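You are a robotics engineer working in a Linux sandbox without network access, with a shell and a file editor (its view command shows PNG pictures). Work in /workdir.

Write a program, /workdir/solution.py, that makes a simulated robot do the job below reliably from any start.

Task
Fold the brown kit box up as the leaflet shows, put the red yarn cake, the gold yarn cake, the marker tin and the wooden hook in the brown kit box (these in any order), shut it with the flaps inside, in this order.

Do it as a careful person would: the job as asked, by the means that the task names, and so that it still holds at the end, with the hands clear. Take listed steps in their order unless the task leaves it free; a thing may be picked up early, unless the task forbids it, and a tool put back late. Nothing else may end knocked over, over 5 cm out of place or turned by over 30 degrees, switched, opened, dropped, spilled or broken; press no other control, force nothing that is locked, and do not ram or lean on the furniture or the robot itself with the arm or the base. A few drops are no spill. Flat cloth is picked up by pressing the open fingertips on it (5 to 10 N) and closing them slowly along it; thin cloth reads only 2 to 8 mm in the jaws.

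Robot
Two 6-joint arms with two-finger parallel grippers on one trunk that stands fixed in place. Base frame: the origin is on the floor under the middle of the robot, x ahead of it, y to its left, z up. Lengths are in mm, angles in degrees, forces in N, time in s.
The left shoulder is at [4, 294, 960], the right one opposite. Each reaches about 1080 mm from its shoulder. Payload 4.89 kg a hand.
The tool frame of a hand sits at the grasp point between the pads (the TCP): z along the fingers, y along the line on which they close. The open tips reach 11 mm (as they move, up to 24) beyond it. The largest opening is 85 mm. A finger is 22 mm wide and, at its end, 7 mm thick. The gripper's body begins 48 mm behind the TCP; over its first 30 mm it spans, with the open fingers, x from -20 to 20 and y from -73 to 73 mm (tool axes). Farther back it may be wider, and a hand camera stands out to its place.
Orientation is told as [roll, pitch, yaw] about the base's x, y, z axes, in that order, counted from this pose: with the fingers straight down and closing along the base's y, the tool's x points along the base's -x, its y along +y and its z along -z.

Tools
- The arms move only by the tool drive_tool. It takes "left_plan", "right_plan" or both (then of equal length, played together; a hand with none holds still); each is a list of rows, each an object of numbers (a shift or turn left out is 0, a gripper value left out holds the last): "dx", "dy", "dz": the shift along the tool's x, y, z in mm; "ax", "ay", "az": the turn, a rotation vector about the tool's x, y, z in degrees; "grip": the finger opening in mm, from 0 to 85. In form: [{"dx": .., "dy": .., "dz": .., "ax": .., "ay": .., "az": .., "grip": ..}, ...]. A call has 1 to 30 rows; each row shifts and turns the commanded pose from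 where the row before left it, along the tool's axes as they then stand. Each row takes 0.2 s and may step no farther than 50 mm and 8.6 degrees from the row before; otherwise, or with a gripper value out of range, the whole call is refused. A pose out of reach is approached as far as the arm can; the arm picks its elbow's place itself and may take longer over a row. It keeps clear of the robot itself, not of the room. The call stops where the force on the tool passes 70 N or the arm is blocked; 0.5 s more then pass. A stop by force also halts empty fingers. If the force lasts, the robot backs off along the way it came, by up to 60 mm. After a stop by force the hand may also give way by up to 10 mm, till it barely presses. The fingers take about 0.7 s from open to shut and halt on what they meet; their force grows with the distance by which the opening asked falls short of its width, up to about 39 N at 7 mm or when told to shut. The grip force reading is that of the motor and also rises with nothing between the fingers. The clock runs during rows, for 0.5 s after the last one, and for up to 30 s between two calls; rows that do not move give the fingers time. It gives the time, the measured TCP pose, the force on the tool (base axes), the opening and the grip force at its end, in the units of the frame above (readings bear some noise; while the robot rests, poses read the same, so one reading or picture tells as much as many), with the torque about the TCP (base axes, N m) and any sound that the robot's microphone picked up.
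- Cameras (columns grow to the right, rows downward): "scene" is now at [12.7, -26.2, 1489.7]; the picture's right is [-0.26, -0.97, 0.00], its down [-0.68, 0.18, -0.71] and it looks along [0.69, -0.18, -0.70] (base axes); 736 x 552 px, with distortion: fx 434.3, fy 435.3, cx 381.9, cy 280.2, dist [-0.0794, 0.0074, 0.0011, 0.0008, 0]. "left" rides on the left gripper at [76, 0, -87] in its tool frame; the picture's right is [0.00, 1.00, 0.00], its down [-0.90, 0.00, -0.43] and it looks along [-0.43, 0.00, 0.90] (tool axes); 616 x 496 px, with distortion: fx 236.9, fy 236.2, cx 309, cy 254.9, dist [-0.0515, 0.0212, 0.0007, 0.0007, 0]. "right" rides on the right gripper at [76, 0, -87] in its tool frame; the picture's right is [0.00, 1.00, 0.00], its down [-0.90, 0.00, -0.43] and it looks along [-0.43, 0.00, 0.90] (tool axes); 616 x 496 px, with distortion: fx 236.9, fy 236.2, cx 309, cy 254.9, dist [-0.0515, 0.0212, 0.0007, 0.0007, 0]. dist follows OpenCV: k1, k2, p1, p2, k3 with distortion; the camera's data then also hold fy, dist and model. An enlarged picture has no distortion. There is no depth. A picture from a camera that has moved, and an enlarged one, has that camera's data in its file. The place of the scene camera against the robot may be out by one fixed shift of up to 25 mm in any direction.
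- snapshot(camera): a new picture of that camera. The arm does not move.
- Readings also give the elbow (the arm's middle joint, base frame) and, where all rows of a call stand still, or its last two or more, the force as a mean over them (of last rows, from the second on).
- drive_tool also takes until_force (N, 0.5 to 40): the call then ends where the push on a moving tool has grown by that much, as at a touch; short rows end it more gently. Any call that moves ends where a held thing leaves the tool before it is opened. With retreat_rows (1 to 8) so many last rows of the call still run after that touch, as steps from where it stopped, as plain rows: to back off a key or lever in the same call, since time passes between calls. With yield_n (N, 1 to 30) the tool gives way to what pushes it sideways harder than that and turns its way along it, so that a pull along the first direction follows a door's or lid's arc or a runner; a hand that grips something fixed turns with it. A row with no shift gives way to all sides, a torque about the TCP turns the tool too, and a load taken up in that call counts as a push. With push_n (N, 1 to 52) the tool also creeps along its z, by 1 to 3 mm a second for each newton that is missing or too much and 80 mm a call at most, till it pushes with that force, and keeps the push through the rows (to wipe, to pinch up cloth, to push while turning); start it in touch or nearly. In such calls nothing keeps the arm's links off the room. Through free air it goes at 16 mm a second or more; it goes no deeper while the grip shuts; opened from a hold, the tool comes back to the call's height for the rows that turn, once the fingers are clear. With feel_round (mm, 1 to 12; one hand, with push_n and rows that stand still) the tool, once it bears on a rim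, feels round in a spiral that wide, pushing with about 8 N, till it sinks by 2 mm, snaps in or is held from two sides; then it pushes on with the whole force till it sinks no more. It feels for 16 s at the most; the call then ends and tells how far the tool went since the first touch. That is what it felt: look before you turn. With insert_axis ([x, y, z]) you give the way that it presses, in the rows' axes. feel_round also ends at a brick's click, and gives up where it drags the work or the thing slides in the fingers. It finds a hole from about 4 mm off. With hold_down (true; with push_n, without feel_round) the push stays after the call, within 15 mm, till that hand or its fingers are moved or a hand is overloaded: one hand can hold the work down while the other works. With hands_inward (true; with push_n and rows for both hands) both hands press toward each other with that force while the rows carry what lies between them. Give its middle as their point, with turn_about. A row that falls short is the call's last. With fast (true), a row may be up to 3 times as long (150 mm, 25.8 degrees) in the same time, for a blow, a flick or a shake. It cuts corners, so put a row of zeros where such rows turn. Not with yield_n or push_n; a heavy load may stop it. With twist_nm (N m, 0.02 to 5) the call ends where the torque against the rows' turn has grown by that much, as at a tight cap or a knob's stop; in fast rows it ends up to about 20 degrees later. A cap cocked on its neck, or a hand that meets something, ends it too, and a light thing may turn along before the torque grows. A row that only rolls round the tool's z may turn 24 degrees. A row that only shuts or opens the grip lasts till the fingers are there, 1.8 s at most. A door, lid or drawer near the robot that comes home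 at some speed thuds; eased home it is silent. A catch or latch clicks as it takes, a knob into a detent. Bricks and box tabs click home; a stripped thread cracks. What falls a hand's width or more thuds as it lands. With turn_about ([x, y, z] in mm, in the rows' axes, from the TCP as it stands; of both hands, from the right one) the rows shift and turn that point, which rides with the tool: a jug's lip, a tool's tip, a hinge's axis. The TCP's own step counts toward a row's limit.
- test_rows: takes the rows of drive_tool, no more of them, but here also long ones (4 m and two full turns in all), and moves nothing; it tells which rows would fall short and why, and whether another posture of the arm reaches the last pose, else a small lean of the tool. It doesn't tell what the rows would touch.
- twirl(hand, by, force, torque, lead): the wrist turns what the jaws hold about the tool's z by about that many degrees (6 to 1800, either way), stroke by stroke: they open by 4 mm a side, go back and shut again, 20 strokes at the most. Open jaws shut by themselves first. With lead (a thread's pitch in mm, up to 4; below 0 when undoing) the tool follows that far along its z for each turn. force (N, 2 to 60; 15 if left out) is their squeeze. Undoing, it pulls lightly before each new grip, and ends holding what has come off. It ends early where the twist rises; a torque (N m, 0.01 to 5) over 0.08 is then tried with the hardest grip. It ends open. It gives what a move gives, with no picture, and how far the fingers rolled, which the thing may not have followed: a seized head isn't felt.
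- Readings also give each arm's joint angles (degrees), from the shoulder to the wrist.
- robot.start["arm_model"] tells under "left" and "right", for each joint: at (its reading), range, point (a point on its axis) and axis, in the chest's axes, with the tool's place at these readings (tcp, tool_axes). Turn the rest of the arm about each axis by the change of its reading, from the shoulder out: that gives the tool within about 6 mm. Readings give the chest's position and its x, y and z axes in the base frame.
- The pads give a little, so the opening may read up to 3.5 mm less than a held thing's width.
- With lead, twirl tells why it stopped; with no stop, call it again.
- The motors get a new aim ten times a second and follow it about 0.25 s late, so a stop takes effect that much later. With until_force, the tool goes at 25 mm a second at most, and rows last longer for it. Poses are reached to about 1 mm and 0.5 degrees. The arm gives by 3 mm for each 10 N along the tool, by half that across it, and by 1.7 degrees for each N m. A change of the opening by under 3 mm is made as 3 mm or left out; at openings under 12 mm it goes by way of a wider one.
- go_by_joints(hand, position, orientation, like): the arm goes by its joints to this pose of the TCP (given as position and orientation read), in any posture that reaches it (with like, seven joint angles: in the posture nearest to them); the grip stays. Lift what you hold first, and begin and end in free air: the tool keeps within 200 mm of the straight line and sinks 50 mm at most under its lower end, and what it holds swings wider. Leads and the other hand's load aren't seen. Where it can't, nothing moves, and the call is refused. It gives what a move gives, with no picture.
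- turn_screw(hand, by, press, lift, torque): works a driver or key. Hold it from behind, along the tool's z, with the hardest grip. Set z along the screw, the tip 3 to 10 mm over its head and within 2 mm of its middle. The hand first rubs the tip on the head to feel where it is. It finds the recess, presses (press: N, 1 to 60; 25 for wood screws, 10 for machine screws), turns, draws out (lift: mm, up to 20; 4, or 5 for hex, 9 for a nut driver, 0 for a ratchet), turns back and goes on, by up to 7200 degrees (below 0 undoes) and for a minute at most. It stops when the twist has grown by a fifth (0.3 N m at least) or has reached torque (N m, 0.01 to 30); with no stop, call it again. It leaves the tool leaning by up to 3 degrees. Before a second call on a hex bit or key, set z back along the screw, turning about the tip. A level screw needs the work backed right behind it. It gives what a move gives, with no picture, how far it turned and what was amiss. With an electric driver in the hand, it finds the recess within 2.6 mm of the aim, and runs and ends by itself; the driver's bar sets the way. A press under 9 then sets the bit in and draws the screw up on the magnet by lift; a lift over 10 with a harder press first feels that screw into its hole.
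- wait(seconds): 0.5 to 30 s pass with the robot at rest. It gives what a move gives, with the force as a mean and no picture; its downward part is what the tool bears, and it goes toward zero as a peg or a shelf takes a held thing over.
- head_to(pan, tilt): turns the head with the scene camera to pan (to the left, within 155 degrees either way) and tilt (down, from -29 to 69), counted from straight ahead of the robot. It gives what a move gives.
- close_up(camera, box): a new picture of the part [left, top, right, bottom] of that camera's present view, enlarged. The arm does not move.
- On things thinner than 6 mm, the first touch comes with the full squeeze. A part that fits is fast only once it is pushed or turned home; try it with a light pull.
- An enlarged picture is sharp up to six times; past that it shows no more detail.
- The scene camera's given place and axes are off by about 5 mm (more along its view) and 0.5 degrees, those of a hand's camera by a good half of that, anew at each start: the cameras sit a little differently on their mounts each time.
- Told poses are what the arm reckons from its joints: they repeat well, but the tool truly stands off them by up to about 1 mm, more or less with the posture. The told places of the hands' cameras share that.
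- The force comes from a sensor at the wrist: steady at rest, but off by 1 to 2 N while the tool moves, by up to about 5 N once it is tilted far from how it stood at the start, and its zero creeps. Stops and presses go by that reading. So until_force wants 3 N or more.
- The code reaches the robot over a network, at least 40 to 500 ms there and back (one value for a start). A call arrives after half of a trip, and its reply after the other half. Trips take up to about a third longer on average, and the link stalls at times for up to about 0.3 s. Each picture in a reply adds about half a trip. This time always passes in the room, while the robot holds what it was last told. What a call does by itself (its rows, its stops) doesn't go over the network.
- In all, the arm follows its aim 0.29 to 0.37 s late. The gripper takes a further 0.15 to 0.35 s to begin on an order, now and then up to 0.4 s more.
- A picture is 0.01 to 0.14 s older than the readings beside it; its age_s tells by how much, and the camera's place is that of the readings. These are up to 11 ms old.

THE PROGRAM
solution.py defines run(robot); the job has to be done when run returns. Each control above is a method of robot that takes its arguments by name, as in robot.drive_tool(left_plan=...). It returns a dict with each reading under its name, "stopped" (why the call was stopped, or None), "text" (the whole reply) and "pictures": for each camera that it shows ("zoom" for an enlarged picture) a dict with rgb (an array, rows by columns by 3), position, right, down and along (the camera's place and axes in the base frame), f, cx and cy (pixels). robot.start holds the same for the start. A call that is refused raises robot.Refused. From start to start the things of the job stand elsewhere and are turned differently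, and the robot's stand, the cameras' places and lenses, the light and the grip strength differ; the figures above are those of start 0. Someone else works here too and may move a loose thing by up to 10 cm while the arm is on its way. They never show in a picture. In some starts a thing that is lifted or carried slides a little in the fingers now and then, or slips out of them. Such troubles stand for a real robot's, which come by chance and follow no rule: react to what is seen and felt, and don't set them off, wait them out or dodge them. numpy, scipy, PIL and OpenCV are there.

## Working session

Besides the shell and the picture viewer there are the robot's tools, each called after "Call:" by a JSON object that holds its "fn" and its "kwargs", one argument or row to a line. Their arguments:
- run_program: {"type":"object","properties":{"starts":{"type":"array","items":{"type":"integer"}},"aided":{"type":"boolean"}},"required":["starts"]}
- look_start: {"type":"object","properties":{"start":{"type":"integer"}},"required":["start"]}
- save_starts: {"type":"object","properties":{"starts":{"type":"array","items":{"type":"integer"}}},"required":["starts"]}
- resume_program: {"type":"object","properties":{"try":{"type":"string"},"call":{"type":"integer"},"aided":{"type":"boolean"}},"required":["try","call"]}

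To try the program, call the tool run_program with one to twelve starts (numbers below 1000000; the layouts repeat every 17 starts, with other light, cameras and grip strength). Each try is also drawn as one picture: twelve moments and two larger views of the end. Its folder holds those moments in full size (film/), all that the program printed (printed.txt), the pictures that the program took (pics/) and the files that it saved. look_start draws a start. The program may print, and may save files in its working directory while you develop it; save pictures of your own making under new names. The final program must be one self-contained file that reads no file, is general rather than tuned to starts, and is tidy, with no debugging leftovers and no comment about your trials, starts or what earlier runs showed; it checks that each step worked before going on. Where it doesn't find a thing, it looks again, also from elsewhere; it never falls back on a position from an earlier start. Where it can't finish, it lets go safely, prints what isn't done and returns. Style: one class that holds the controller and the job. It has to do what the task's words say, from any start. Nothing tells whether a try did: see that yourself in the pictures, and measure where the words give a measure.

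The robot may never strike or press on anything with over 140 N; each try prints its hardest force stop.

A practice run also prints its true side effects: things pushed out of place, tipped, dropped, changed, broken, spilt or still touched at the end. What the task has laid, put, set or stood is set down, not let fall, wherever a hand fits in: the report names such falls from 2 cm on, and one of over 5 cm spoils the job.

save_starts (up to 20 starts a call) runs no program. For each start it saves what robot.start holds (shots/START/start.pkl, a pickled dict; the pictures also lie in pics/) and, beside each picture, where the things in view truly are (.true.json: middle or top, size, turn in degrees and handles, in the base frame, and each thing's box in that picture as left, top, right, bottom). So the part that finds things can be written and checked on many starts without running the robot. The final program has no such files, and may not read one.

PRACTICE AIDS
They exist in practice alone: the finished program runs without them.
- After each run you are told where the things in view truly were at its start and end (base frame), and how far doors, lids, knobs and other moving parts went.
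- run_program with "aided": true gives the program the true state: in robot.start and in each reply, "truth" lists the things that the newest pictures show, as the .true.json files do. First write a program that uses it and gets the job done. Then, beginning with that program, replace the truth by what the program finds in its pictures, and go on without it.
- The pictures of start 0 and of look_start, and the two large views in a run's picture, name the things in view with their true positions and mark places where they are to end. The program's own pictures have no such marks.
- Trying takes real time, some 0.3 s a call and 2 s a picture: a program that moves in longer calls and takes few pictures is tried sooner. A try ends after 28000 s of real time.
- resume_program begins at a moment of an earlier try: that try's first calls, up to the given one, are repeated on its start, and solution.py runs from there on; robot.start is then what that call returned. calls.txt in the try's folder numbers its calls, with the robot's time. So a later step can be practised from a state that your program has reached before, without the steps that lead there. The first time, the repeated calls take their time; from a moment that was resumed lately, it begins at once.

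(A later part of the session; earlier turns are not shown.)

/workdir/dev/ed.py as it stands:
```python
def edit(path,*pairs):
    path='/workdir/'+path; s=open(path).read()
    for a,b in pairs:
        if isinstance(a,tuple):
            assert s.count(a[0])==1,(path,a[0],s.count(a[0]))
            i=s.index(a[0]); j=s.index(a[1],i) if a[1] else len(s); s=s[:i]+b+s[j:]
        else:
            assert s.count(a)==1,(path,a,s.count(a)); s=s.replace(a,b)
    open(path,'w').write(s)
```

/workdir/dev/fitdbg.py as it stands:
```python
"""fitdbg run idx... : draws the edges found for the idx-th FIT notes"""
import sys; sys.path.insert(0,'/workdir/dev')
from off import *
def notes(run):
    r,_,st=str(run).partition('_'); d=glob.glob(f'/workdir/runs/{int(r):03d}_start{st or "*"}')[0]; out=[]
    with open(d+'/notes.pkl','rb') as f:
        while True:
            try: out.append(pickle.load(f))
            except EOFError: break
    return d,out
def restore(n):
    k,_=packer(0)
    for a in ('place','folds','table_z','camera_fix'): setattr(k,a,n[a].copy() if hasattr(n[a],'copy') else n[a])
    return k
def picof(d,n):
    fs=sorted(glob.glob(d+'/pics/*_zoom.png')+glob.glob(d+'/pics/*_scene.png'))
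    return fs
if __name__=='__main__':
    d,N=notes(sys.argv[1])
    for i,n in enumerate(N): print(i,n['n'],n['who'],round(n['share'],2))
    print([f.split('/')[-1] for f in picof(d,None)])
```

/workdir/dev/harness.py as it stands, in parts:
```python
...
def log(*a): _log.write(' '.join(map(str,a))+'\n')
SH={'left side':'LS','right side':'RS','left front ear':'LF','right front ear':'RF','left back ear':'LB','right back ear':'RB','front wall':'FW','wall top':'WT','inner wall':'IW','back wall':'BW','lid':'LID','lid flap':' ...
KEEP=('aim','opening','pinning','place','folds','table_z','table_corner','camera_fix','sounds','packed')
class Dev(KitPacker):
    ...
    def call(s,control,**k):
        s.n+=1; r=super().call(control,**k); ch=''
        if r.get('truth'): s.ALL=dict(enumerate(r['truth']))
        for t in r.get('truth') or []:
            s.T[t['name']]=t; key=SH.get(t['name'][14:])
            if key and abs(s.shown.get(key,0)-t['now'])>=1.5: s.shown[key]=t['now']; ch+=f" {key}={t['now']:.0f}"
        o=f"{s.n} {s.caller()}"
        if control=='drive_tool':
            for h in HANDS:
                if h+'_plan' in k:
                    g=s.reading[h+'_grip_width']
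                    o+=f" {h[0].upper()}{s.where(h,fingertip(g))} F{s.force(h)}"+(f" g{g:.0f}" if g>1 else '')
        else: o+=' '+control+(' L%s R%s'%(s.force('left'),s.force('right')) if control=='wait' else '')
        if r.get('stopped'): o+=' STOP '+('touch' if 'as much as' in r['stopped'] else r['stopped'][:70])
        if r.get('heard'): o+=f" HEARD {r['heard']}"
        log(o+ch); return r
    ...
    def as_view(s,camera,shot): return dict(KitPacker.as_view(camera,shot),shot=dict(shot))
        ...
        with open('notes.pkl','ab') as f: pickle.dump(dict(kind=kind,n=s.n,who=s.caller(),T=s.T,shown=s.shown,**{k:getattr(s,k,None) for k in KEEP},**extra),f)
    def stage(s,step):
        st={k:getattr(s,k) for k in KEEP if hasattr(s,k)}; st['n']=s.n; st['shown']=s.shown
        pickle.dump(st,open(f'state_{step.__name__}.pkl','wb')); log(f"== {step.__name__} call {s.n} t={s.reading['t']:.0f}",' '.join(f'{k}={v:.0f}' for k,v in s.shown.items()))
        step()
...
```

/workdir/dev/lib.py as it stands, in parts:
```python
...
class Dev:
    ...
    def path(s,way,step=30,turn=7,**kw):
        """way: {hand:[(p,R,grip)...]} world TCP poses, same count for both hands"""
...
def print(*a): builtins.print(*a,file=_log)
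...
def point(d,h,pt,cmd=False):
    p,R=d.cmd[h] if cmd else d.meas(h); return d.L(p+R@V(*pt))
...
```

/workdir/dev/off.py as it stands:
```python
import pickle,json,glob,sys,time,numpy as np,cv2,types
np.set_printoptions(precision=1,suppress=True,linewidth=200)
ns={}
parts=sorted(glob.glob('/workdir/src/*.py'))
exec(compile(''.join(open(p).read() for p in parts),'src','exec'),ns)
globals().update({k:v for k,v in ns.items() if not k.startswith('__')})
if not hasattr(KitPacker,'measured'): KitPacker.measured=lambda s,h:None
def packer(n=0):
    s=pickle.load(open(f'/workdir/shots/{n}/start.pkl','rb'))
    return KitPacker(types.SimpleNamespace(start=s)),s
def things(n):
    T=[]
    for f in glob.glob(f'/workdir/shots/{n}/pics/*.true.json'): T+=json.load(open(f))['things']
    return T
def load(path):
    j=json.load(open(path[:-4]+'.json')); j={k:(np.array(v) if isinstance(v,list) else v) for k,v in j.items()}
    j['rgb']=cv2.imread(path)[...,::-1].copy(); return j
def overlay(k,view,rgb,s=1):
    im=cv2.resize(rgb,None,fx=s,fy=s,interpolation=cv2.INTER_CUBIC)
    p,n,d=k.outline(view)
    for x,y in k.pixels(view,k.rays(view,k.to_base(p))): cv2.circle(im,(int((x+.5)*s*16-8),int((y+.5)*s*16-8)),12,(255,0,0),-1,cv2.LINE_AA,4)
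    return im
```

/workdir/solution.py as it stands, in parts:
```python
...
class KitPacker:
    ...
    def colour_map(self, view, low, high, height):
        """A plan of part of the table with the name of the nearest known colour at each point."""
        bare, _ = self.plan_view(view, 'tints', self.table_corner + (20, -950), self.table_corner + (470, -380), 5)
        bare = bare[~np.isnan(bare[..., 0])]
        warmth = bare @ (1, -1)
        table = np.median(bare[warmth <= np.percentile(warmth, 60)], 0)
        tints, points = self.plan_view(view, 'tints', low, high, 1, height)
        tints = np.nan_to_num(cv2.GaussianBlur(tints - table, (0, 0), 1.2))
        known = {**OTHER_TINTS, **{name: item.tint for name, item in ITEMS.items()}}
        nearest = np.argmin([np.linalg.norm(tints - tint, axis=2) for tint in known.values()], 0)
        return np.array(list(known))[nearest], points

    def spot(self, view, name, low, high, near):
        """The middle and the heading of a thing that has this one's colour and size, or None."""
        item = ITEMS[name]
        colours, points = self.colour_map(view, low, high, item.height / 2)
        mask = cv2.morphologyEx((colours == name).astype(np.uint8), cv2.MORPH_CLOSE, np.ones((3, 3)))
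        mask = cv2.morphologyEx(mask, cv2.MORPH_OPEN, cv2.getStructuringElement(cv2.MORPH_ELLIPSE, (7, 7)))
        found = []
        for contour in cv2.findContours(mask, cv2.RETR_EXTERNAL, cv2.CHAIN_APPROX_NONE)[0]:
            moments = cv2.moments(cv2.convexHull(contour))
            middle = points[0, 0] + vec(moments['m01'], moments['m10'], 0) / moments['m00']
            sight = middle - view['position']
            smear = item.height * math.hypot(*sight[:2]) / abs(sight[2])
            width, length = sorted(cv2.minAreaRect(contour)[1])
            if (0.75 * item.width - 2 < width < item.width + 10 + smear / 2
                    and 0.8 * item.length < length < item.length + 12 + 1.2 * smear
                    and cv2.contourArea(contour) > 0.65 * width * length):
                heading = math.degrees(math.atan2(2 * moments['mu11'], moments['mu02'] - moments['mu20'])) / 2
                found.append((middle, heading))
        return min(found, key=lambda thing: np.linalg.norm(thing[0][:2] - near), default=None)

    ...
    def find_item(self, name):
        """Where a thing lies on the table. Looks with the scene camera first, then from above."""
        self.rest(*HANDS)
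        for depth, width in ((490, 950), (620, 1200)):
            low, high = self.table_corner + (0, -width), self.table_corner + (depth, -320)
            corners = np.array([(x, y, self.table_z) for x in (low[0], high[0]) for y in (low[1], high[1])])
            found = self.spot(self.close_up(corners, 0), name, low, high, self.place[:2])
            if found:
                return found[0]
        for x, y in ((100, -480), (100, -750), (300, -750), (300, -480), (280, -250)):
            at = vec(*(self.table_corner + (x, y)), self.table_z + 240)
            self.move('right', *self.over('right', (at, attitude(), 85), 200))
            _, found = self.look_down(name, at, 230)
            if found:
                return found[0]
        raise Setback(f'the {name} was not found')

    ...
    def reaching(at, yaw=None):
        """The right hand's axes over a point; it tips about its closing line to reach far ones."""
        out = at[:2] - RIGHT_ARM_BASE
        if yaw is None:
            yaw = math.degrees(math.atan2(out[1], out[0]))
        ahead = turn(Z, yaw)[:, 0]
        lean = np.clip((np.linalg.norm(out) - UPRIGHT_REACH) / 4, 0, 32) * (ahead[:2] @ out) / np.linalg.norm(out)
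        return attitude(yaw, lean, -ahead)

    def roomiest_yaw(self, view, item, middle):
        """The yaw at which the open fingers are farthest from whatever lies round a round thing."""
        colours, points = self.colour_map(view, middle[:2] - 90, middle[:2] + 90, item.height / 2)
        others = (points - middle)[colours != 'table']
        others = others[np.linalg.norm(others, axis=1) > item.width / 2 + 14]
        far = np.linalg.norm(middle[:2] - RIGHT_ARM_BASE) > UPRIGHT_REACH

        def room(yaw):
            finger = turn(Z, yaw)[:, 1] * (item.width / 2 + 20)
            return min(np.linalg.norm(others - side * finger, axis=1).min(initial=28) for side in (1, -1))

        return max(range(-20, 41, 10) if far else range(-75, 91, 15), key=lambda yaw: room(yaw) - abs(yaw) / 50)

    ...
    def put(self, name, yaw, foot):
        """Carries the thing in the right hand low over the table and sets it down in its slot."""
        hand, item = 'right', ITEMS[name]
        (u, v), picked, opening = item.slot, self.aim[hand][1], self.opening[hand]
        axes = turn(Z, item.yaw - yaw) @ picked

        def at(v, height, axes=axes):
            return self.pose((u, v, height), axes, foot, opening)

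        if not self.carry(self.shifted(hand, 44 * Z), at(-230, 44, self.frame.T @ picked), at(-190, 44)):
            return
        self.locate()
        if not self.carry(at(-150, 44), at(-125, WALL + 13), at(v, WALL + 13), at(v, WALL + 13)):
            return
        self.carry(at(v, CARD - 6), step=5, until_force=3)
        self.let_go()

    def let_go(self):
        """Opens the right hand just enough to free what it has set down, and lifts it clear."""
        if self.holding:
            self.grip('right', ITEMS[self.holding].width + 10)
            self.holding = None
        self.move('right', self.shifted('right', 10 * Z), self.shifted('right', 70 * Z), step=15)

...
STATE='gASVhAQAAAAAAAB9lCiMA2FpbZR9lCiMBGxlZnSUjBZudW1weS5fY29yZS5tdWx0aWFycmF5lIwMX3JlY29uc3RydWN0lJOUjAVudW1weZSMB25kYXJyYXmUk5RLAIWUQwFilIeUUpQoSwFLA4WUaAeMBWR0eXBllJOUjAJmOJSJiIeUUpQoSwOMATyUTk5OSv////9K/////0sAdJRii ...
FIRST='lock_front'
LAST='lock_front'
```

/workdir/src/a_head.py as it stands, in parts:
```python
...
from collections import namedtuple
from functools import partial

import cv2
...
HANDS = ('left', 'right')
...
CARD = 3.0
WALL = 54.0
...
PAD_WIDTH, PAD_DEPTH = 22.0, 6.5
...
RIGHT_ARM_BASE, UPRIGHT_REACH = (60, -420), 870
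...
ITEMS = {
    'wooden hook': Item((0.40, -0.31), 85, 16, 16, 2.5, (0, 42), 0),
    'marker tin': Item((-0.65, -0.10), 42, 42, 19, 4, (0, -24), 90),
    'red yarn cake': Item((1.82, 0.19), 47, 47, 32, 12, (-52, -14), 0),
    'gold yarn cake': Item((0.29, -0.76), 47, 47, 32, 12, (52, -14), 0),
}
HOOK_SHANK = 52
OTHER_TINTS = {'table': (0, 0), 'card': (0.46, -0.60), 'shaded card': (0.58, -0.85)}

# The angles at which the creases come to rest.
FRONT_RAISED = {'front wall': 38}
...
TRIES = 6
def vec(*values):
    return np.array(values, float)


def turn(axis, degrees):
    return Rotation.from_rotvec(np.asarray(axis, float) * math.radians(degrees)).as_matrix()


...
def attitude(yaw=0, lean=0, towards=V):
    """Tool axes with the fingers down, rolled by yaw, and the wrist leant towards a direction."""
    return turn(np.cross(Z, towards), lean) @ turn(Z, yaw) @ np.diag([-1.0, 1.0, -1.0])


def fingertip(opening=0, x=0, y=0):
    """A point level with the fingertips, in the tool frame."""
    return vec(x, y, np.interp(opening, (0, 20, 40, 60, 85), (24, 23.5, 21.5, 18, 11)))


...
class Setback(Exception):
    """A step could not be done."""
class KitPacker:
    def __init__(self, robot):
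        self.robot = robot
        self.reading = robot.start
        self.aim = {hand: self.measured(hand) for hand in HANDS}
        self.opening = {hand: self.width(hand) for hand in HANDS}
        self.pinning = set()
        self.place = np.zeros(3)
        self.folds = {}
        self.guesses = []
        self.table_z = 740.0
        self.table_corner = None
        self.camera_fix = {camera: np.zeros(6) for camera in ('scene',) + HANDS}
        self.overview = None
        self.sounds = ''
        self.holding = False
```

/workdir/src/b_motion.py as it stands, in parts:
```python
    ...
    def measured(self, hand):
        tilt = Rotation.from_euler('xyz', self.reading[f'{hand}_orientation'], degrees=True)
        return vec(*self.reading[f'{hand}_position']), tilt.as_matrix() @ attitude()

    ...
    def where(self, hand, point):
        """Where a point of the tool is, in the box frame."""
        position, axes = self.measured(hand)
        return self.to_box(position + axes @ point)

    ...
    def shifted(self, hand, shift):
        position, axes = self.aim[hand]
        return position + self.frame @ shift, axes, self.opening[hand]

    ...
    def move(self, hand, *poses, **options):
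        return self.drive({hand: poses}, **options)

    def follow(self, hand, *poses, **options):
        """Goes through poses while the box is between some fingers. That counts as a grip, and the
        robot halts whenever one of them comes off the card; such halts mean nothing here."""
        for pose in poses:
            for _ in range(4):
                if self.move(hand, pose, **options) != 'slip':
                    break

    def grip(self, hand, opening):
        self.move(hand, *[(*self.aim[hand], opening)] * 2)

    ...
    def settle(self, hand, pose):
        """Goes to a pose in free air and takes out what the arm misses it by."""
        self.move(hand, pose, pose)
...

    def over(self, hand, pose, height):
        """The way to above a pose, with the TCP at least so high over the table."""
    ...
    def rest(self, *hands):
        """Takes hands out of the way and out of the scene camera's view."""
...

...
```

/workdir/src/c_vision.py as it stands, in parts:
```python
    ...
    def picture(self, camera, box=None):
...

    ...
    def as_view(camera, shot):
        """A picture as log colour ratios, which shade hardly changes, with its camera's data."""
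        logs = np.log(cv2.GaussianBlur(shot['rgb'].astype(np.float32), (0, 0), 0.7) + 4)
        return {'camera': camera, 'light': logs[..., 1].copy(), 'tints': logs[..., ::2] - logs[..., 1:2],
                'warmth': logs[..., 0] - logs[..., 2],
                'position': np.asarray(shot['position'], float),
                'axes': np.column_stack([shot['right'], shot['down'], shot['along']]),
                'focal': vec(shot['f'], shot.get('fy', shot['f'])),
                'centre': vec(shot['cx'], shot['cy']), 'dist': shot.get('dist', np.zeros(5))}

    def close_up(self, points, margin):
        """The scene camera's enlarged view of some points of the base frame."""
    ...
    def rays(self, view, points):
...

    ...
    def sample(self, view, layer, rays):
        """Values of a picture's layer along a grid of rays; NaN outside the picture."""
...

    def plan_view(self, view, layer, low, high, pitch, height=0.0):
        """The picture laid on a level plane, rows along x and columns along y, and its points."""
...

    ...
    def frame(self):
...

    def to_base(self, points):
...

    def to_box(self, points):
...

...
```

```bash
cd /workdir; cat > src/e_pack.py <<'EOF'

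    # ---------------------------------------------------------------- the things in the pictures

    def inside(self, points):
        """Whether points of the base frame are over the box's floor."""
        return (np.abs(self.to_box(points)[..., :2] - (0, 3)) < (93, 71)).all(-1)

    def colour_map(self, view, low, high, height):
        """A plan of part of the table with the name of the nearest known colour at each point."""
        bare, _ = self.plan_view(view, 'tints', self.table_corner + (20, -950), self.table_corner + (470, -380), 5)
        bare = bare[~np.isnan(bare[..., 0])]
        if len(bare) > 600:
            warmth = bare @ (1, -1)
            self.table_tint[view['camera']] = np.median(bare[warmth <= np.percentile(warmth, 60)], 0)
        tints, points = self.plan_view(view, 'tints', low, high, 1, height)
        tints = np.nan_to_num(cv2.GaussianBlur(tints - self.table_tint[view['camera']], (0, 0), 1.2))
        known = {**OTHER_TINTS, **{name: item.tint for name, item in ITEMS.items()}}
        nearest = np.argmin([np.linalg.norm(tints - tint, axis=2) for tint in known.values()], 0)
        colours = np.array(list(known))[nearest]
        # On the box's dim floor the hook's handle shows only as a streak that is less green.
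        purple = np.clip(128 + 100 * tints.sum(2), 0, 255).astype(np.uint8)
        streak = cv2.subtract(purple, cv2.medianBlur(purple, 55)) > 7
        brown = self.inside(points) & np.isin(colours, ('card', 'shaded card', 'wooden hook'))
        colours[brown] = np.where(streak[brown], 'wooden hook', 'floor')
        return colours, points

    def spot(self, view, name, low, high, near):
        """The middle and the heading of a thing that has this one's colour and size, or None."""
        item = ITEMS[name]
        colours, points = self.colour_map(view, low, high, item.height / 2)
        mask = (colours == name).astype(np.uint8)
        for operation, size in ((cv2.MORPH_CLOSE, item.width // 5), (cv2.MORPH_OPEN, 7)):
            mask = cv2.morphologyEx(mask, operation, cv2.getStructuringElement(cv2.MORPH_ELLIPSE, (size | 1,) * 2))
        found = []
        for contour in cv2.findContours(mask, cv2.RETR_EXTERNAL, cv2.CHAIN_APPROX_NONE)[0]:
            moments = cv2.moments(cv2.convexHull(contour))
            middle = points[0, 0] + vec(moments['m01'], moments['m10'], 0) / moments['m00']
            sight = middle - view['position']
            smear = item.height * math.hypot(*sight[:2]) / abs(sight[2])
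            width, length = sorted(cv2.minAreaRect(contour)[1])
            if (0.7 * item.width - 2 < width < item.width + 10 + smear / 2
                    and 0.75 * item.length < length < item.length + 12 + 1.2 * smear
                    and cv2.contourArea(contour) > 0.65 * width * length):
                heading = math.degrees(math.atan2(2 * moments['mu11'], moments['mu02'] - moments['mu20'])) / 2
                found.append((middle, heading))
        return min(found, key=lambda thing: np.linalg.norm(thing[0][:2] - near), default=None)

    def shank(self, view, middle, heading):
        """The step from the end of the hook's handle to its tip."""
        along, across = turn(Z, heading)[:, :2].T
        strength = {}
        for side in (1, -1):
            reach = side * (ITEMS['wooden hook'].length / 2 + np.arange(8, HOOK_SHANK - 10))
            grid = middle + reach[:, None, None] * along + np.arange(-11, 12)[:, None] * across
            light = self.sample(view, 'light', self.rays(view, grid))
            ridge = light[:, 4:-4] - (light[:, :-8] + light[:, 8:]) / 2
            strength[side] = np.median(np.abs(np.nan_to_num(ridge)).max(1))
        return max(strength, key=strength.get) * HOOK_SHANK * along

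    def look_down(self, name, at, span):
        """Looks for a thing round a point with the right hand's camera. Returns a Sighting or None."""
        self.call('wait', seconds=0.5)
        view, item = self.picture('right'), ITEMS[name]
        found = self.spot(view, name, at[:2] - span, at[:2] + span, at[:2])
        if not found:
            return None
        middle, heading = found
        foot = vec(*middle[:2], self.table_z + CARD * self.inside(middle))
        if item.length == item.width:
            return Sighting(view, foot, foot, None)
        shank = self.shank(view, middle, heading)
        return Sighting(view, foot + shank / 2, foot + shank / 4, heading)

    def look_into_box(self, name):
        self.move('right', *self.over('right', self.pose((0, -10, 125), attitude(), opening=85), 120))
        return self.look_down(name, self.to_base((0, 0, 0)), 100)

    def find_item(self, name):
        """Where a thing lies. Looks with the scene camera first, then from above."""
        self.rest(*HANDS)
        for depth, width in ((490, 950), (620, 1200)):
            low, high = self.table_corner + (-10, -width), self.table_corner + (depth, -320)
            corners = np.array([(x, y, self.table_z) for x in (low[0], high[0]) for y in (low[1], high[1])])
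            found = self.spot(self.close_up(corners, 0), name, low, high, self.place[:2])
            if found:
                return found[0]
        seen = self.look_into_box(name)
        for x, y in ((100, -480), (100, -750), (300, -750), (300, -480), (280, -250)):
            if not seen:
                at = vec(*(self.table_corner + (x, y)), self.table_z + 240)
                self.move('right', *self.over('right', (at, attitude(), 85), 200))
                seen = self.look_down(name, at, 230)
        if not seen:
            raise Setback(f'the {name} was not found')
        return seen.foot

    # ---------------------------------------------------------------- packing

    @staticmethod
    def reaching(at, yaw=None):
        """The right hand's axes over a point; it tips about its closing line to reach far ones."""
        out = at[:2] - RIGHT_ARM_BASE
        if yaw is None:
            yaw = math.degrees(math.atan2(out[1], out[0]))
        ahead = turn(Z, yaw)[:, 0]
        lean = np.clip((np.linalg.norm(out) - UPRIGHT_REACH) / 4, 0, 32) * (ahead[:2] @ out) / np.linalg.norm(out)
        return attitude(yaw, lean, -ahead)

    def roomiest_yaw(self, item, seen):
        """The yaw at which the open fingers are farthest from whatever lies round a round thing."""
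        middle = seen.foot[:2]
        colours, points = self.colour_map(seen.view, middle - 90, middle + 90, item.height / 2)
        others = points[~np.isin(colours, ('table', 'floor')), :2] - middle
        others = others[np.linalg.norm(others, axis=1) > item.width / 2 + 14]
        far = np.linalg.norm(middle - RIGHT_ARM_BASE) > UPRIGHT_REACH

        def room(yaw):
            finger = turn(Z, yaw)[:2, 1] * (item.width / 2 + 20)
            return min(np.linalg.norm(others - side * finger, axis=1).min(initial=28) for side in (1, -1))

        return max(range(-20, 41, 10) if far else range(-75, 91, 15), key=lambda yaw: room(yaw) - abs(yaw) / 50)

    def pick(self, name, near):
        """Takes a thing from near a point, looking at it again until it is right under the fingers.
        Returns the hand's yaw and the thing's foot in the tool frame."""
        hand, item = 'right', ITEMS[name]
        axes, opening = self.reaching(near), item.width + 22
        self.move(hand, *self.over(hand, (near + item.height / 2 * Z - 125 * axes[:, 2], axes, 85), 120))
        seen = self.look_down(name, near, 150)
        for _ in range(3):
            if not seen:
                break
            yaw = self.roomiest_yaw(item, seen) if seen.heading is None else seen.heading
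            axes = self.reaching(seen.grasp, yaw)
            tip = seen.grasp + Z * (item.hold + abs(axes[2, 0]) * PAD_WIDTH / 2) + 4 * axes[:, 2] * (1, 1, 0)
            position = tip - axes @ fingertip(item.width)
            self.settle(hand, (position + (item.height + 28) * Z, axes, opening))
            planned, seen = seen, self.look_down(name, seen.foot, 150)
            if seen and np.linalg.norm(seen.grasp - planned.grasp) < 7:
                if self.move(hand, (position, axes, opening), step=5, until_force=5):
                    raise Setback(f'the fingers met something beside the {name}')
                self.grip(hand, item.width - 7)
                if abs(self.width(hand) - item.width) > 5:
                    raise Setback(f'the {name} was not between the fingers')
                self.holding = True
                return yaw, (planned.foot - position) @ axes
        raise Setback(f'the {name} was lost from sight')

    def carry(self, name, *poses):
        """Moves the thing in the right hand, making sure after each leg that it is still there."""
        for pose in poses:
            for _ in range(4):
                halted = self.move('right', pose)
                if halted:
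                    self.call('wait', seconds=1)
                if self.width('right') < ITEMS[name].width - 5.5:
                    self.holding = False
                    raise Setback(f'the {name} slipped out of the fingers')
                if not halted:
                    break

    def put(self, name, yaw, foot):
        """Carries the thing in the right hand low over the table and sets it down in its slot."""
        hand, item = 'right', ITEMS[name]
        (u, v), picked, opening = item.slot, self.aim[hand][1], self.opening[hand]
        low, high = 44, WALL + 15

        def at(v, height, axes=turn(Z, item.yaw - yaw) @ picked):
            return self.pose((u, v, height), axes, foot, opening)

        if self.inside(self.aim[hand][0] + picked @ foot):
            self.carry(name, self.shifted(hand, high * Z))
        else:
            self.carry(name, self.shifted(hand, low * Z), at(-230, low, self.frame.T @ picked), at(-190, low))
            self.locate()
            self.carry(name, at(-150, low), at(-125, high))
        self.carry(name, at(v, high))
        if self.move(hand, at(v, CARD - 8), step=5, until_force=3) != 'touch':
            self.carry(name, self.shifted(hand, 0 * Z))
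        if self.where(hand, foot)[2] > CARD + 12:
            raise Setback(f'the {name} did not go down to the floor of the box')
        self.let_go()

    def let_go(self):
        """Opens the right hand just enough to free what it has set down, and lifts it clear."""
        self.grip('right', min(self.width('right') + 10, 85))
        self.holding = False
        self.move('right', self.shifted('right', 10 * Z), self.shifted('right', 70 * Z), step=15)

    def set_aside(self):
        """Sets what the right hand holds down on the table, in front of the box."""
        _, v, z = self.where('right', fingertip())
        if v > -150:
            up = (WALL + 30 - z) * Z
            self.move('right', self.shifted('right', up), self.shifted('right', up + (-170 - v) * V))
        self.move('right', self.shifted('right', -100 * Z), step=5, until_force=3)
        self.let_go()

    def pack(self, name):
        self.put(name, *self.pick(name, self.find_item(name)))
        seen = self.look_into_box(name)
        if seen and (np.linalg.norm(self.to_box(seen.foot)[:2] - ITEMS[name].slot) > 15 or abs(seen.heading or 0) > 15):
            raise Setback(f'the {name} lies askew in the box')

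EOF
cat > src/z_job.py <<'EOF'

    # ---------------------------------------------------------------- the job

    def steps(self):
        return {
            'find the flat box': self.find_blank,
            'slide it into reach': partial(self.square_up, slack=0),
            'measure it': self.calibrate,
            'fold the sides up': self.fold_sides,
            'fold the back ears in': self.fold_back_ears,
            'fold the front ears in': self.fold_front_ears,
            'roll and lock the front wall': self.lock_front,
            'crease the flap and the wings': self.crease_lid,
            'raise the back wall and the lid': self.raise_lid,
            **{f'put the {name} in': partial(self.pack, name) for name in ITEMS},
            'shut the lid with the flaps inside': self.shut_lid,
        }

    def back_off(self):
        """Sets down what is carried, lets go of the box and takes both hands clear."""
        self.pinning.clear()
        self.aim = {hand: self.measured(hand) for hand in HANDS}
        if self.holding:
            self.set_aside()
        for hand in HANDS:
            if self.width(hand) > self.opening[hand] + 2:
                self.grip(hand, min(self.width(hand) + 15, 85))
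            self.follow(hand, self.shifted(hand, 30 * Z))
            self.rest(hand)

    def attempt(self, step):
        """Tries a step until it has worked. Returns what stood in the way if it never did."""
        for _ in range(TRIES):
            try:
                step()
                return None
            except (Setback, self.robot.Refused) as setback:
                reason = str(setback)
            with suppress(Setback, self.robot.Refused):
                self.back_off()
        return reason

    def run(self):
        steps = self.steps()
        for done, step in enumerate(steps.values()):
            reason = self.attempt(step)
            if reason:
                print(f'Stopped, as {reason}. Not done: {"; ".join(list(steps)[done:])}.')
                return
        print('The box is folded, packed and shut.')


def run(robot):
    KitPacker(robot).run()
EOF
python3 - <<'EOF'
import sys; sys.path.insert(0,'/workdir/dev')
from ed import edit
edit('src/a_head.py',
("from functools import partial\n","from contextlib import suppress\nfrom functools import partial\n"),
("HOOK_SHANK = 52\n","HOOK_SHANK = 52\n# foot: the point under a thing's middle. grasp: under where it is gripped. heading: None if it is round.\nSighting = namedtuple('Sighting', 'view foot grasp heading')\n"),
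("        self.overview = None\n","        self.table_tint = {camera: np.zeros(2) for camera in self.camera_fix}\n        self.overview = None\n"),
)
edit('dev/harness.py',
("'sounds','packed')","'sounds','guesses','table_tint')"),
("        if r.get('truth'): s.ALL=dict(enumerate(r['truth']))\n","""        for t in r.get('truth') or []:
            if t['name'] in ('yarn cake','marker tin','wooden hook'):
                c=np.array(t['centre'],float); same=[(np.linalg.norm(c-o['centre']),i) for i,o in s.ALL.items() if o['name']==t['name']]
                if len(same)<(2 if 'yarn' in t['name'] else 1) and min(same,default=(99,))[0]>20: s.ALL[len(s.ALL)]=t; continue
                d,i=min(same); s.ALL[i]=t
                if d>2.5: ch+=f" {t['name'][-4:].strip()}{s.to_box(c).round()}y{t['yaw']:.0f}"
"""),
(("    def stage(s,step):",None),'''    def attempt(s,step):
        name=step.__name__ if hasattr(step,'__name__') else step.args[0].split()[0] if step.args else 'square_up'
        if s.skipping and name!=FIRST or s.over_: return None
        s.skipping=False; s.mark(name)
        def wrap():
            try: step()
            except (Setback,s.robot.Refused) as e: log('SETBACK',e); print(name,'setback:',str(e)[:80]); raise
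        r=super().attempt(wrap)
        if name==LAST: s.over_=True
        return r
    def mark(s,name):
        st={k:getattr(s,k) for k in KEEP if hasattr(s,k)}; st['n']=s.n; st['shown']=s.shown
        pickle.dump(st,open(f'state_{name}.pkl','wb')); log(f"== {name} call {s.n} t={s.reading['t']:.0f}",' '.join(f'{k}={v:.0f}' for k,v in s.shown.items()))
    def locate(s):
        g=bool(s.guesses); super().locate()
        if g: log('  FOLDS',{k:v for k,v in s.folds.items() if k in('front wall','inner wall','back wall','lid')})
def run(robot):
    d=Dev(robot); d.skipping=bool(FIRST); d.over_=False
    if STATE:
        for k,v in pickle.loads(base64.b64decode(STATE)).items(): setattr(d,k,v)
        d.overview=d.picture('scene')
    try:
        d.run(); d.mark('end')
    except Exception:
        log('FAILED',traceback.format_exc()[-900:]); print(traceback.format_exc()[-300:])
def _snap(s,at=(0,0,40),r=130):
    s.close_up(s.to_base([vec(*at)+r*vec(i,j,0)*.8 for i in(-1,1) for j in(-1,1)]),0); log('  SNAP',s.n+1)
Dev.snap=_snap
'''),
)
edit('dev/fitdbg.py',("    for a in ('place','folds','table_z','camera_fix'): setattr","    for a in ('place','folds','table_z','camera_fix','table_corner'): setattr"))
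EOF
./mk; cat > /tmp/r5.py <<'EOF'
import sys; sys.path.insert(0,'/workdir/dev')
from fitdbg import *
for run in sys.argv[1:]:
  d,N=notes(run); o=''
  for n in N:
    if n['kind']=='spot':
        k=restore(n); cam,shot=n['shots'][0]; v=k.as_view(cam,shot); name,low,high,near=n['args']
        r=k.spot(v,name,low,high,near)
        inbox=abs(high[0]-low[0]-190)<1
        if inbox or bool(r)!=bool(n['share']):
            o+=f" {name[:4]}:"+(f"{k.to_box(r[0])[:2].round()}h{r[1]:.0f}"+(f"{k.shank(v,*r)[0]:+.0f}" if 'hook' in name else '') if r else 'NONE')
  print(run,o)
EOF
python3 /tmp/r5.py 45 46_0 46_2 46_3 46_4
```

```text
45  mark:[  6. -25.]h-8 red :[-50. -14.]h-8 gold:[ 59. -14.]h2 wood:[32. 41.]h1-52
46_0  mark:[  1. -27.]h-9
46_2  mark:[  7. -27.]h-20 red :[-54. -15.]h-7 gold:[ 59. -12.]h-3 wood:[-18.  42.]h0+52
46_3  mark:[  9. -29.]h-11 red :[-51. -16.]h-10 gold:[ 58. -16.]h-3 wood:[-19.  37.]h0+52
46_4  mark:[  4. -25.]h-16 red :[-52. -14.]h-5 gold:[ 57. -14.]h-2 wood:[30. 40.]h0-52
```

Call:
{"fn": "run_program", "kwargs": {
  "starts": [5,6,7,8],
  "aided": true
}}

```text
start 5: the program ran to its end; ended at 758 s after 375 calls; force stops 0; side effects: none; picture: runs/049_start5/film.png
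truly, at the start (base frame, mm): brown kit box middle [712.0, -63.0, 741.0], turned -29.0 degrees; yarn cake middle [938.0, -336.0, 756.0], turned 137.0 degrees; brown kit box inside top [713.0, -61.0, 743.0], turned -29.0 degrees; yarn cake middle [637.0, -393.0, 756.0], turned 40.0 degrees; marker tin middle [921.0, -228.0, 749.0], turned -149.0 degrees; wooden hook middle [754.0, -342.0, 748.0], turned -19.0 degrees; brown kit box left side middle [606.0, -3.0, 741.0], turned to 0.0 degrees (shut 90.0, open 0.0); brown kit box left back ear middle [655.0, 86.0, 741.0], turned to 0.0 degrees (shut 90.0, open 0.0); brown kit box left front ear middle [556.0, -93.0, 741.0], turned to -0.0 degrees (shut 90.0, open 0.0); brown kit box left lid wing middle [714.0, 168.0, 741.0], turned to 0.0 degrees (shut 90.0, open 0.0); brown kit box back wall middle [762.0, 26.0, 741.0], turned to -0.0 degrees (shut 90.0, open 0.0); brown kit box inner wall middle [634.0, -202.0, 741.0], turned to -0.0 degrees (shut 90.0, open 0.0); brown kit box wall top middle [648.0, -177.0, 741.0], turned to -0.0 degrees (shut 90.0, open 0.0); brown kit box front wall middle [662.0, -152.0, 741.0], turned to -0.0 degrees (shut 90.0, open 0.0); brown kit box lid middle [809.0, 111.0, 741.0], turned to 0.0 degrees (shut 90.0, open 0.0); crown band middle [686.0, -645.0, 774.0], turned -90.0 degrees
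truly, at the end (base frame, mm): brown kit box middle [670.0, 159.0, 741.0], turned 0.0 degrees; yarn cake middle [938.0, -336.0, 756.0], turned 137.0 degrees; brown kit box inside top [670.0, 161.0, 743.0], turned 0.0 degrees; yarn cake middle [637.0, -393.0, 756.0], turned 40.0 degrees; marker tin middle [921.0, -228.0, 749.0], turned -149.0 degrees; wooden hook middle [670.0, 67.0, 748.0], turned 1.0 degrees; brown kit box left lid wing middle [582.0, 312.0, 843.0], turned to 97.9 degrees (shut 90.0, open 0.0); brown kit box lid flap middle [672.0, 366.0, 899.0], turned to 61.4 degrees (shut 90.0, open 0.0); brown kit box lid middle [671.0, 323.0, 827.0], turned to 4.8 degrees (shut 90.0, open 0.0); brown kit box left back ear middle [602.0, 232.0, 767.0], turned to 91.4 degrees (shut 90.0, open 0.0); brown kit box back wall middle [671.0, 255.0, 759.0], turned to 41.6 degrees (shut 90.0, open 0.0); brown kit box right lid wing middle [760.0, 311.0, 843.0], turned to 98.4 degrees (shut 90.0, open 0.0); brown kit box left side middle [573.0, 160.0, 767.0], turned to 89.6 degrees (shut 90.0, open 0.0); crown band middle [686.0, -645.0, 774.0], turned -90.0 degrees
truly, parts that move: brown kit box left side turns from 90 (shut) to 0 (open) degrees: 0 at the start, 0 to 141.9 on the way, 89.6 at the end; brown kit box left back ear turns from 90 (shut) to 0 (open) degrees: 0 at the start, -15.7 to 163.4 on the way, 91.4 at the end; brown kit box left front ear turns from 90 (shut) to 0 (open) degrees: -0 at the start, -15.8 to 161.8 on the way, 89.6 at the end; brown kit box left lid wing turns from 90 (shut) to 0 (open) degrees: 0 at the start, 0 to 170.9 on the way, 97.9 at the end; brown kit box back wall turns from 90 (shut) to 0 (open) degrees: -0 at the start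, -0.1 to 90.5 on the way, 41.6 at the end; brown kit box inner wall turns from 90 (shut) to 0 (open) degrees: -0 at the start, -0 to 109.5 on the way, 85.7 at the end; brown kit box wall top turns from 90 (shut) to 0 (open) degrees: -0 at the start, -0.1 to 98.8 on the way, 93.5 at the end; brown kit box front wall turns from 90 (shut) to 0 (open) degrees: -0 at the start, -0 to 92.2 on the way, 89.5 at the end
wooden setback: the wooden hook slipped out of the fingers
wooden setback: the wooden hook was lost from sight
wooden setback: the wooden hook was not found
wooden setback: the wooden hook was lost from sight
wooden setback: the wooden hook was lost from sight
wooden setback: the wooden hook was lost from sight
Stopped, as the wooden hook was lost from sight. Not done: put the wooden hook in; put the marker tin in; put the red yarn cake in; put the gold yarn cake in; shut the lid with the flaps inside.

start 6: the program ran to its end; ended at 881 s after 412 calls; force stops 0; side effects: none; picture: runs/049_start6/film.png
truly, at the start (base frame, mm): brown kit box middle [768.0, -53.0, 741.0], turned -4.0 degrees; yarn cake middle [612.0, -308.0, 756.0], turned -72.0 degrees; brown kit box inside top [768.0, -51.0, 743.0], turned -4.0 degrees; yarn cake middle [903.0, -375.0, 756.0], turned 109.0 degrees; marker tin middle [777.0, -304.0, 749.0], turned -22.0 degrees; wooden hook middle [745.0, -465.0, 748.0], turned 100.0 degrees; brown kit box left back ear middle [653.0, 56.0, 741.0], turned to 0.0 degrees (shut 90.0, open 0.0); brown kit box left side middle [646.0, -45.0, 741.0], turned to 0.0 degrees (shut 90.0, open 0.0); brown kit box left lid wing middle [669.0, 156.0, 741.0], turned to 0.0 degrees (shut 90.0, open 0.0); brown kit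 box back wall middle [774.0, 49.0, 741.0], turned to -0.0 degrees (shut 90.0, open 0.0); brown kit box left front ear middle [639.0, -147.0, 741.0], turned to -0.0 degrees (shut 90.0, open 0.0); brown kit box lid middle [780.0, 146.0, 741.0], turned to 0.0 degrees (shut 90.0, open 0.0); brown kit box inner wall middle [758.0, -212.0, 741.0], turned to -0.0 degrees (shut 90.0, open 0.0); brown kit box lid flap middle [786.0, 238.0, 741.0], turned to 0.0 degrees (shut 90.0, open 0.0); brown kit box front wall middle [761.0, -155.0, 741.0], turned to -0.0 degrees (shut 90.0, open 0.0); crown band middle [686.0, -745.0, 774.0], turned -90.0 degrees
truly, at the end (base frame, mm): brown kit box middle [673.0, 55.0, 741.0], turned -1.0 degrees; brown kit box inside top [673.0, 56.0, 743.0], turned -1.0 degrees
truly, parts that move: brown kit box left back ear turns from 90 (shut) to 0 (open) degrees: 0 at the start, -14.5 to 162.9 on the way, 89.5 at the end; brown kit box left side turns from 90 (shut) to 0 (open) degrees: 0 at the start, -0.1 to 141.6 on the way, 89.7 at the end; brown kit box left lid wing turns from 90 (shut) to 0 (open) degrees: 0 at the start, 0 to 171.7 on the way, 98.8 at the end; brown kit box back wall turns from 90 (shut) to 0 (open) degrees: -0 at the start, -0.7 to 90.5 on the way, 87.6 at the end; brown kit box left front ear turns from 90 (shut) to 0 (open) degrees: -0 at the start, -14.5 to 161.1 on the way, 89.6 at the end; brown kit box lid turns from 90 (shut) to 0 (open) degrees: 0 at the start, -0.2 to 93.3 on the way, 93.3 at the end; brown kit box inner wall turns from 90 (shut) to 0 (open) degrees: -0 at the start, -0 to 109 on the way, 85.6 at the end; brown kit box lid flap turns from 90 (shut) to 0 (open) degrees: 0 at the start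, 0 to 111.1 on the way, 86.4 at the end
The box is folded, packed and shut.

start 7: the program ran to its end; ended at 976 s after 489 calls; force stops 0; side effects: none; picture: runs/049_start7/film.png
truly, at the start (base frame, mm): brown kit box middle [756.0, -64.0, 741.0], turned -24.0 degrees; yarn cake middle [777.0, -493.0, 756.0], turned 155.0 degrees; brown kit box inside top [756.0, -62.0, 743.0], turned -24.0 degrees; yarn cake middle [807.0, -337.0, 756.0], turned 25.0 degrees; marker tin middle [674.0, -322.0, 749.0], turned 159.0 degrees; wooden hook middle [903.0, -430.0, 748.0], turned -71.0 degrees; crown band middle [736.0, -695.0, 774.0], turned -90.0 degrees; brown kit box left back ear middle [685.0, 79.0, 741.0], turned to 0.0 degrees (shut 90.0, open 0.0); brown kit box left side middle [644.0, -14.0, 741.0], turned to 0.0 degrees (shut 90.0, open 0.0); brown kit box left front ear middle [603.0, -108.0, 741.0], turned to -0.0 degrees (shut 90.0, open 0.0); brown kit box left lid wing middle [736.0, 167.0, 741.0], turned to 0.0 degrees (shut 90.0, open 0.0); tall spike middle [887.0, -653.0, 780.0], turned 180.0 degrees; brown kit box inner wall middle [691.0, -210.0, 741.0], turned to -0.0 degrees (shut 90.0, open 0.0); brown kit box back wall middle [797.0, 30.0, 741.0], turned to -0.0 degrees (shut 90.0, open 0.0); tall spike middle [887.0, -705.0, 780.0], turned 180.0 degrees; brown kit box wall top middle [703.0, -184.0, 741.0], turned to -0.0 degrees (shut 90.0, open 0.0)
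truly, at the end (base frame, mm): brown kit box middle [720.0, 107.0, 741.0], turned 0.0 degrees; brown kit box inside top [720.0, 109.0, 743.0], turned 0.0 degrees
truly, parts that move: brown kit box left back ear turns from 90 (shut) to 0 (open) degrees: 0 at the start, -14.4 to 164.8 on the way, 89.4 at the end; brown kit box left side turns from 90 (shut) to 0 (open) degrees: 0 at the start, 0 to 141.5 on the way, 89.8 at the end; brown kit box left front ear turns from 90 (shut) to 0 (open) degrees: -0 at the start, -14.4 to 162.7 on the way, 89.6 at the end; brown kit box left lid wing turns from 90 (shut) to 0 (open) degrees: 0 at the start, 0 to 170.6 on the way, 97.9 at the end; brown kit box inner wall turns from 90 (shut) to 0 (open) degrees: -0 at the start, -0 to 110.3 on the way, 85.4 at the end; brown kit box back wall turns from 90 (shut) to 0 (open) degrees: -0 at the start, -0.3 to 90.5 on the way, 87.5 at the end; brown kit box wall top turns from 90 (shut) to 0 (open) degrees: -0 at the start, -0.1 to 98.8 on the way, 93.8 at the end; brown kit box front wall turns from 90 (shut) to 0 (open) degrees: -0 at the start, -0 to 92.1 on the way, 89.5 at the end
fold_sides setback: the far side did not come up
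marker setback: the marker tin slipped out of the fingers
gold setback: the gold yarn cake did not go down to the floor of the box
The box is folded, packed and shut.

start 8: the program ran to its end; ended at 811 s after 416 calls; force stops 0; side effects: none; picture: runs/049_start8/film.png
truly, at the start (base frame, mm): brown kit box middle [787.0, -94.0, 741.0], turned -2.0 degrees; yarn cake middle [690.0, -488.0, 756.0], turned -102.0 degrees; brown kit box inside top [787.0, -92.0, 743.0], turned -2.0 degrees; yarn cake middle [699.0, -349.0, 756.0], turned 90.0 degrees; marker tin middle [886.0, -425.0, 749.0], turned -83.0 degrees; wooden hook middle [805.0, -506.0, 748.0], turned -83.0 degrees; brown kit box left back ear middle [669.0, 11.0, 741.0], turned to 0.0 degrees (shut 90.0, open 0.0); brown kit box left lid wing middle [682.0, 112.0, 741.0], turned to 0.0 degrees (shut 90.0, open 0.0); brown kit box left side middle [665.0, -90.0, 741.0], turned to 0.0 degrees (shut 90.0, open 0.0); brown kit box lid middle [793.0, 105.0, 741.0], turned to 0.0 degrees (shut 90.0, open 0.0); brown kit box back wall middle [790.0, 8.0, 741.0], turned to -0.0 degrees (shut 90.0, open 0.0); brown kit box lid flap middle [796.0, 198.0, 741.0], turned to 0.0 degrees (shut 90.0, open 0.0); brown kit box left front ear middle [662.0, -193.0, 741.0], turned to -0.0 degrees (shut 90.0, open 0.0)
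truly, at the end (base frame, mm): brown kit box middle [724.0, 47.0, 741.0], turned -1.0 degrees; brown kit box inside top [724.0, 49.0, 743.0], turned -1.0 degrees
truly, parts that move: brown kit box left back ear turns from 90 (shut) to 0 (open) degrees: 0 at the start, -15.7 to 164 on the way, 89.4 at the end; brown kit box left lid wing turns from 90 (shut) to 0 (open) degrees: 0 at the start, 0 to 170.4 on the way, 97.7 at the end; brown kit box left side turns from 90 (shut) to 0 (open) degrees: 0 at the start, -0.1 to 141.9 on the way, 89.4 at the end; brown kit box lid turns from 90 (shut) to 0 (open) degrees: 0 at the start, -0.2 to 92.4 on the way, 92.4 at the end; brown kit box back wall turns from 90 (shut) to 0 (open) degrees: -0 at the start, -1.1 to 90.5 on the way, 87.6 at the end; brown kit box lid flap turns from 90 (shut) to 0 (open) degrees: 0 at the start, 0 to 110.4 on the way, 87.3 at the end; brown kit box left front ear turns from 90 (shut) to 0 (open) degrees: -0 at the start, -15.8 to 163.4 on the way, 89.6 at the end; brown kit box right lid wing turns from 90 (shut) to 0 (open) degrees: 0 at the start, 0 to 172 on the way, 98.8 at the end
The box is folded, packed and shut.
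```

```bash
cd /workdir; cat > sm <<'EOF'
#!/bin/bash
# sm RUN : setbacks, odd stops, end state of each start
cd /workdir; for d in runs/$(printf %03d $1)_*; do s=${d##*start}; echo "--- $s"; ./pr $1_$s | awk '/^== /{st=$2; last=$0} /SETBACK|FAILED|Error/{print st": "$0} /STOP [^t]/ && !/left the tool/{print st": "$0} END{print last}' | cut -c1-170; done
EOF
chmod +x sm; ./sm 49
```

```text
--- 5
wooden: SETBACK the wooden hook slipped out of the fingers
wooden: SETBACK the wooden hook was lost from sight
wooden: SETBACK the wooden hook was not found
wooden: SETBACK the wooden hook was lost from sight
wooden: SETBACK the wooden hook was lost from sight
wooden: SETBACK the wooden hook was lost from sight
== end call 375 t=758 LS=88 LF=90 LB=92 RS=88 RF=90 RB=90 IW=87 WT=92 FW=89 FL=62 LW=98 RW=98 LID=5 BW=42
--- 6
== end call 412 t=880 LS=90 LF=90 LB=89 RS=90 RF=90 RB=89 IW=85 WT=94 FW=89 FL=86 LW=99 RW=99 LID=93 BW=88
--- 7
fold_sides: SETBACK the far side did not come up
marker: SETBACK the marker tin slipped out of the fingers
gold: SETBACK the gold yarn cake did not go down to the floor of the box
== end call 489 t=976 LS=89 LF=90 LB=91 RS=89 RF=90 RB=90 IW=85 WT=94 FW=90 FL=88 LW=98 RW=99 LID=92 BW=88
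--- 8
== end call 416 t=810 LS=88 LF=90 LB=89 RS=88 RF=90 RB=90 IW=88 WT=92 FW=90 FL=87 LW=98 RW=99 LID=92 BW=87
```

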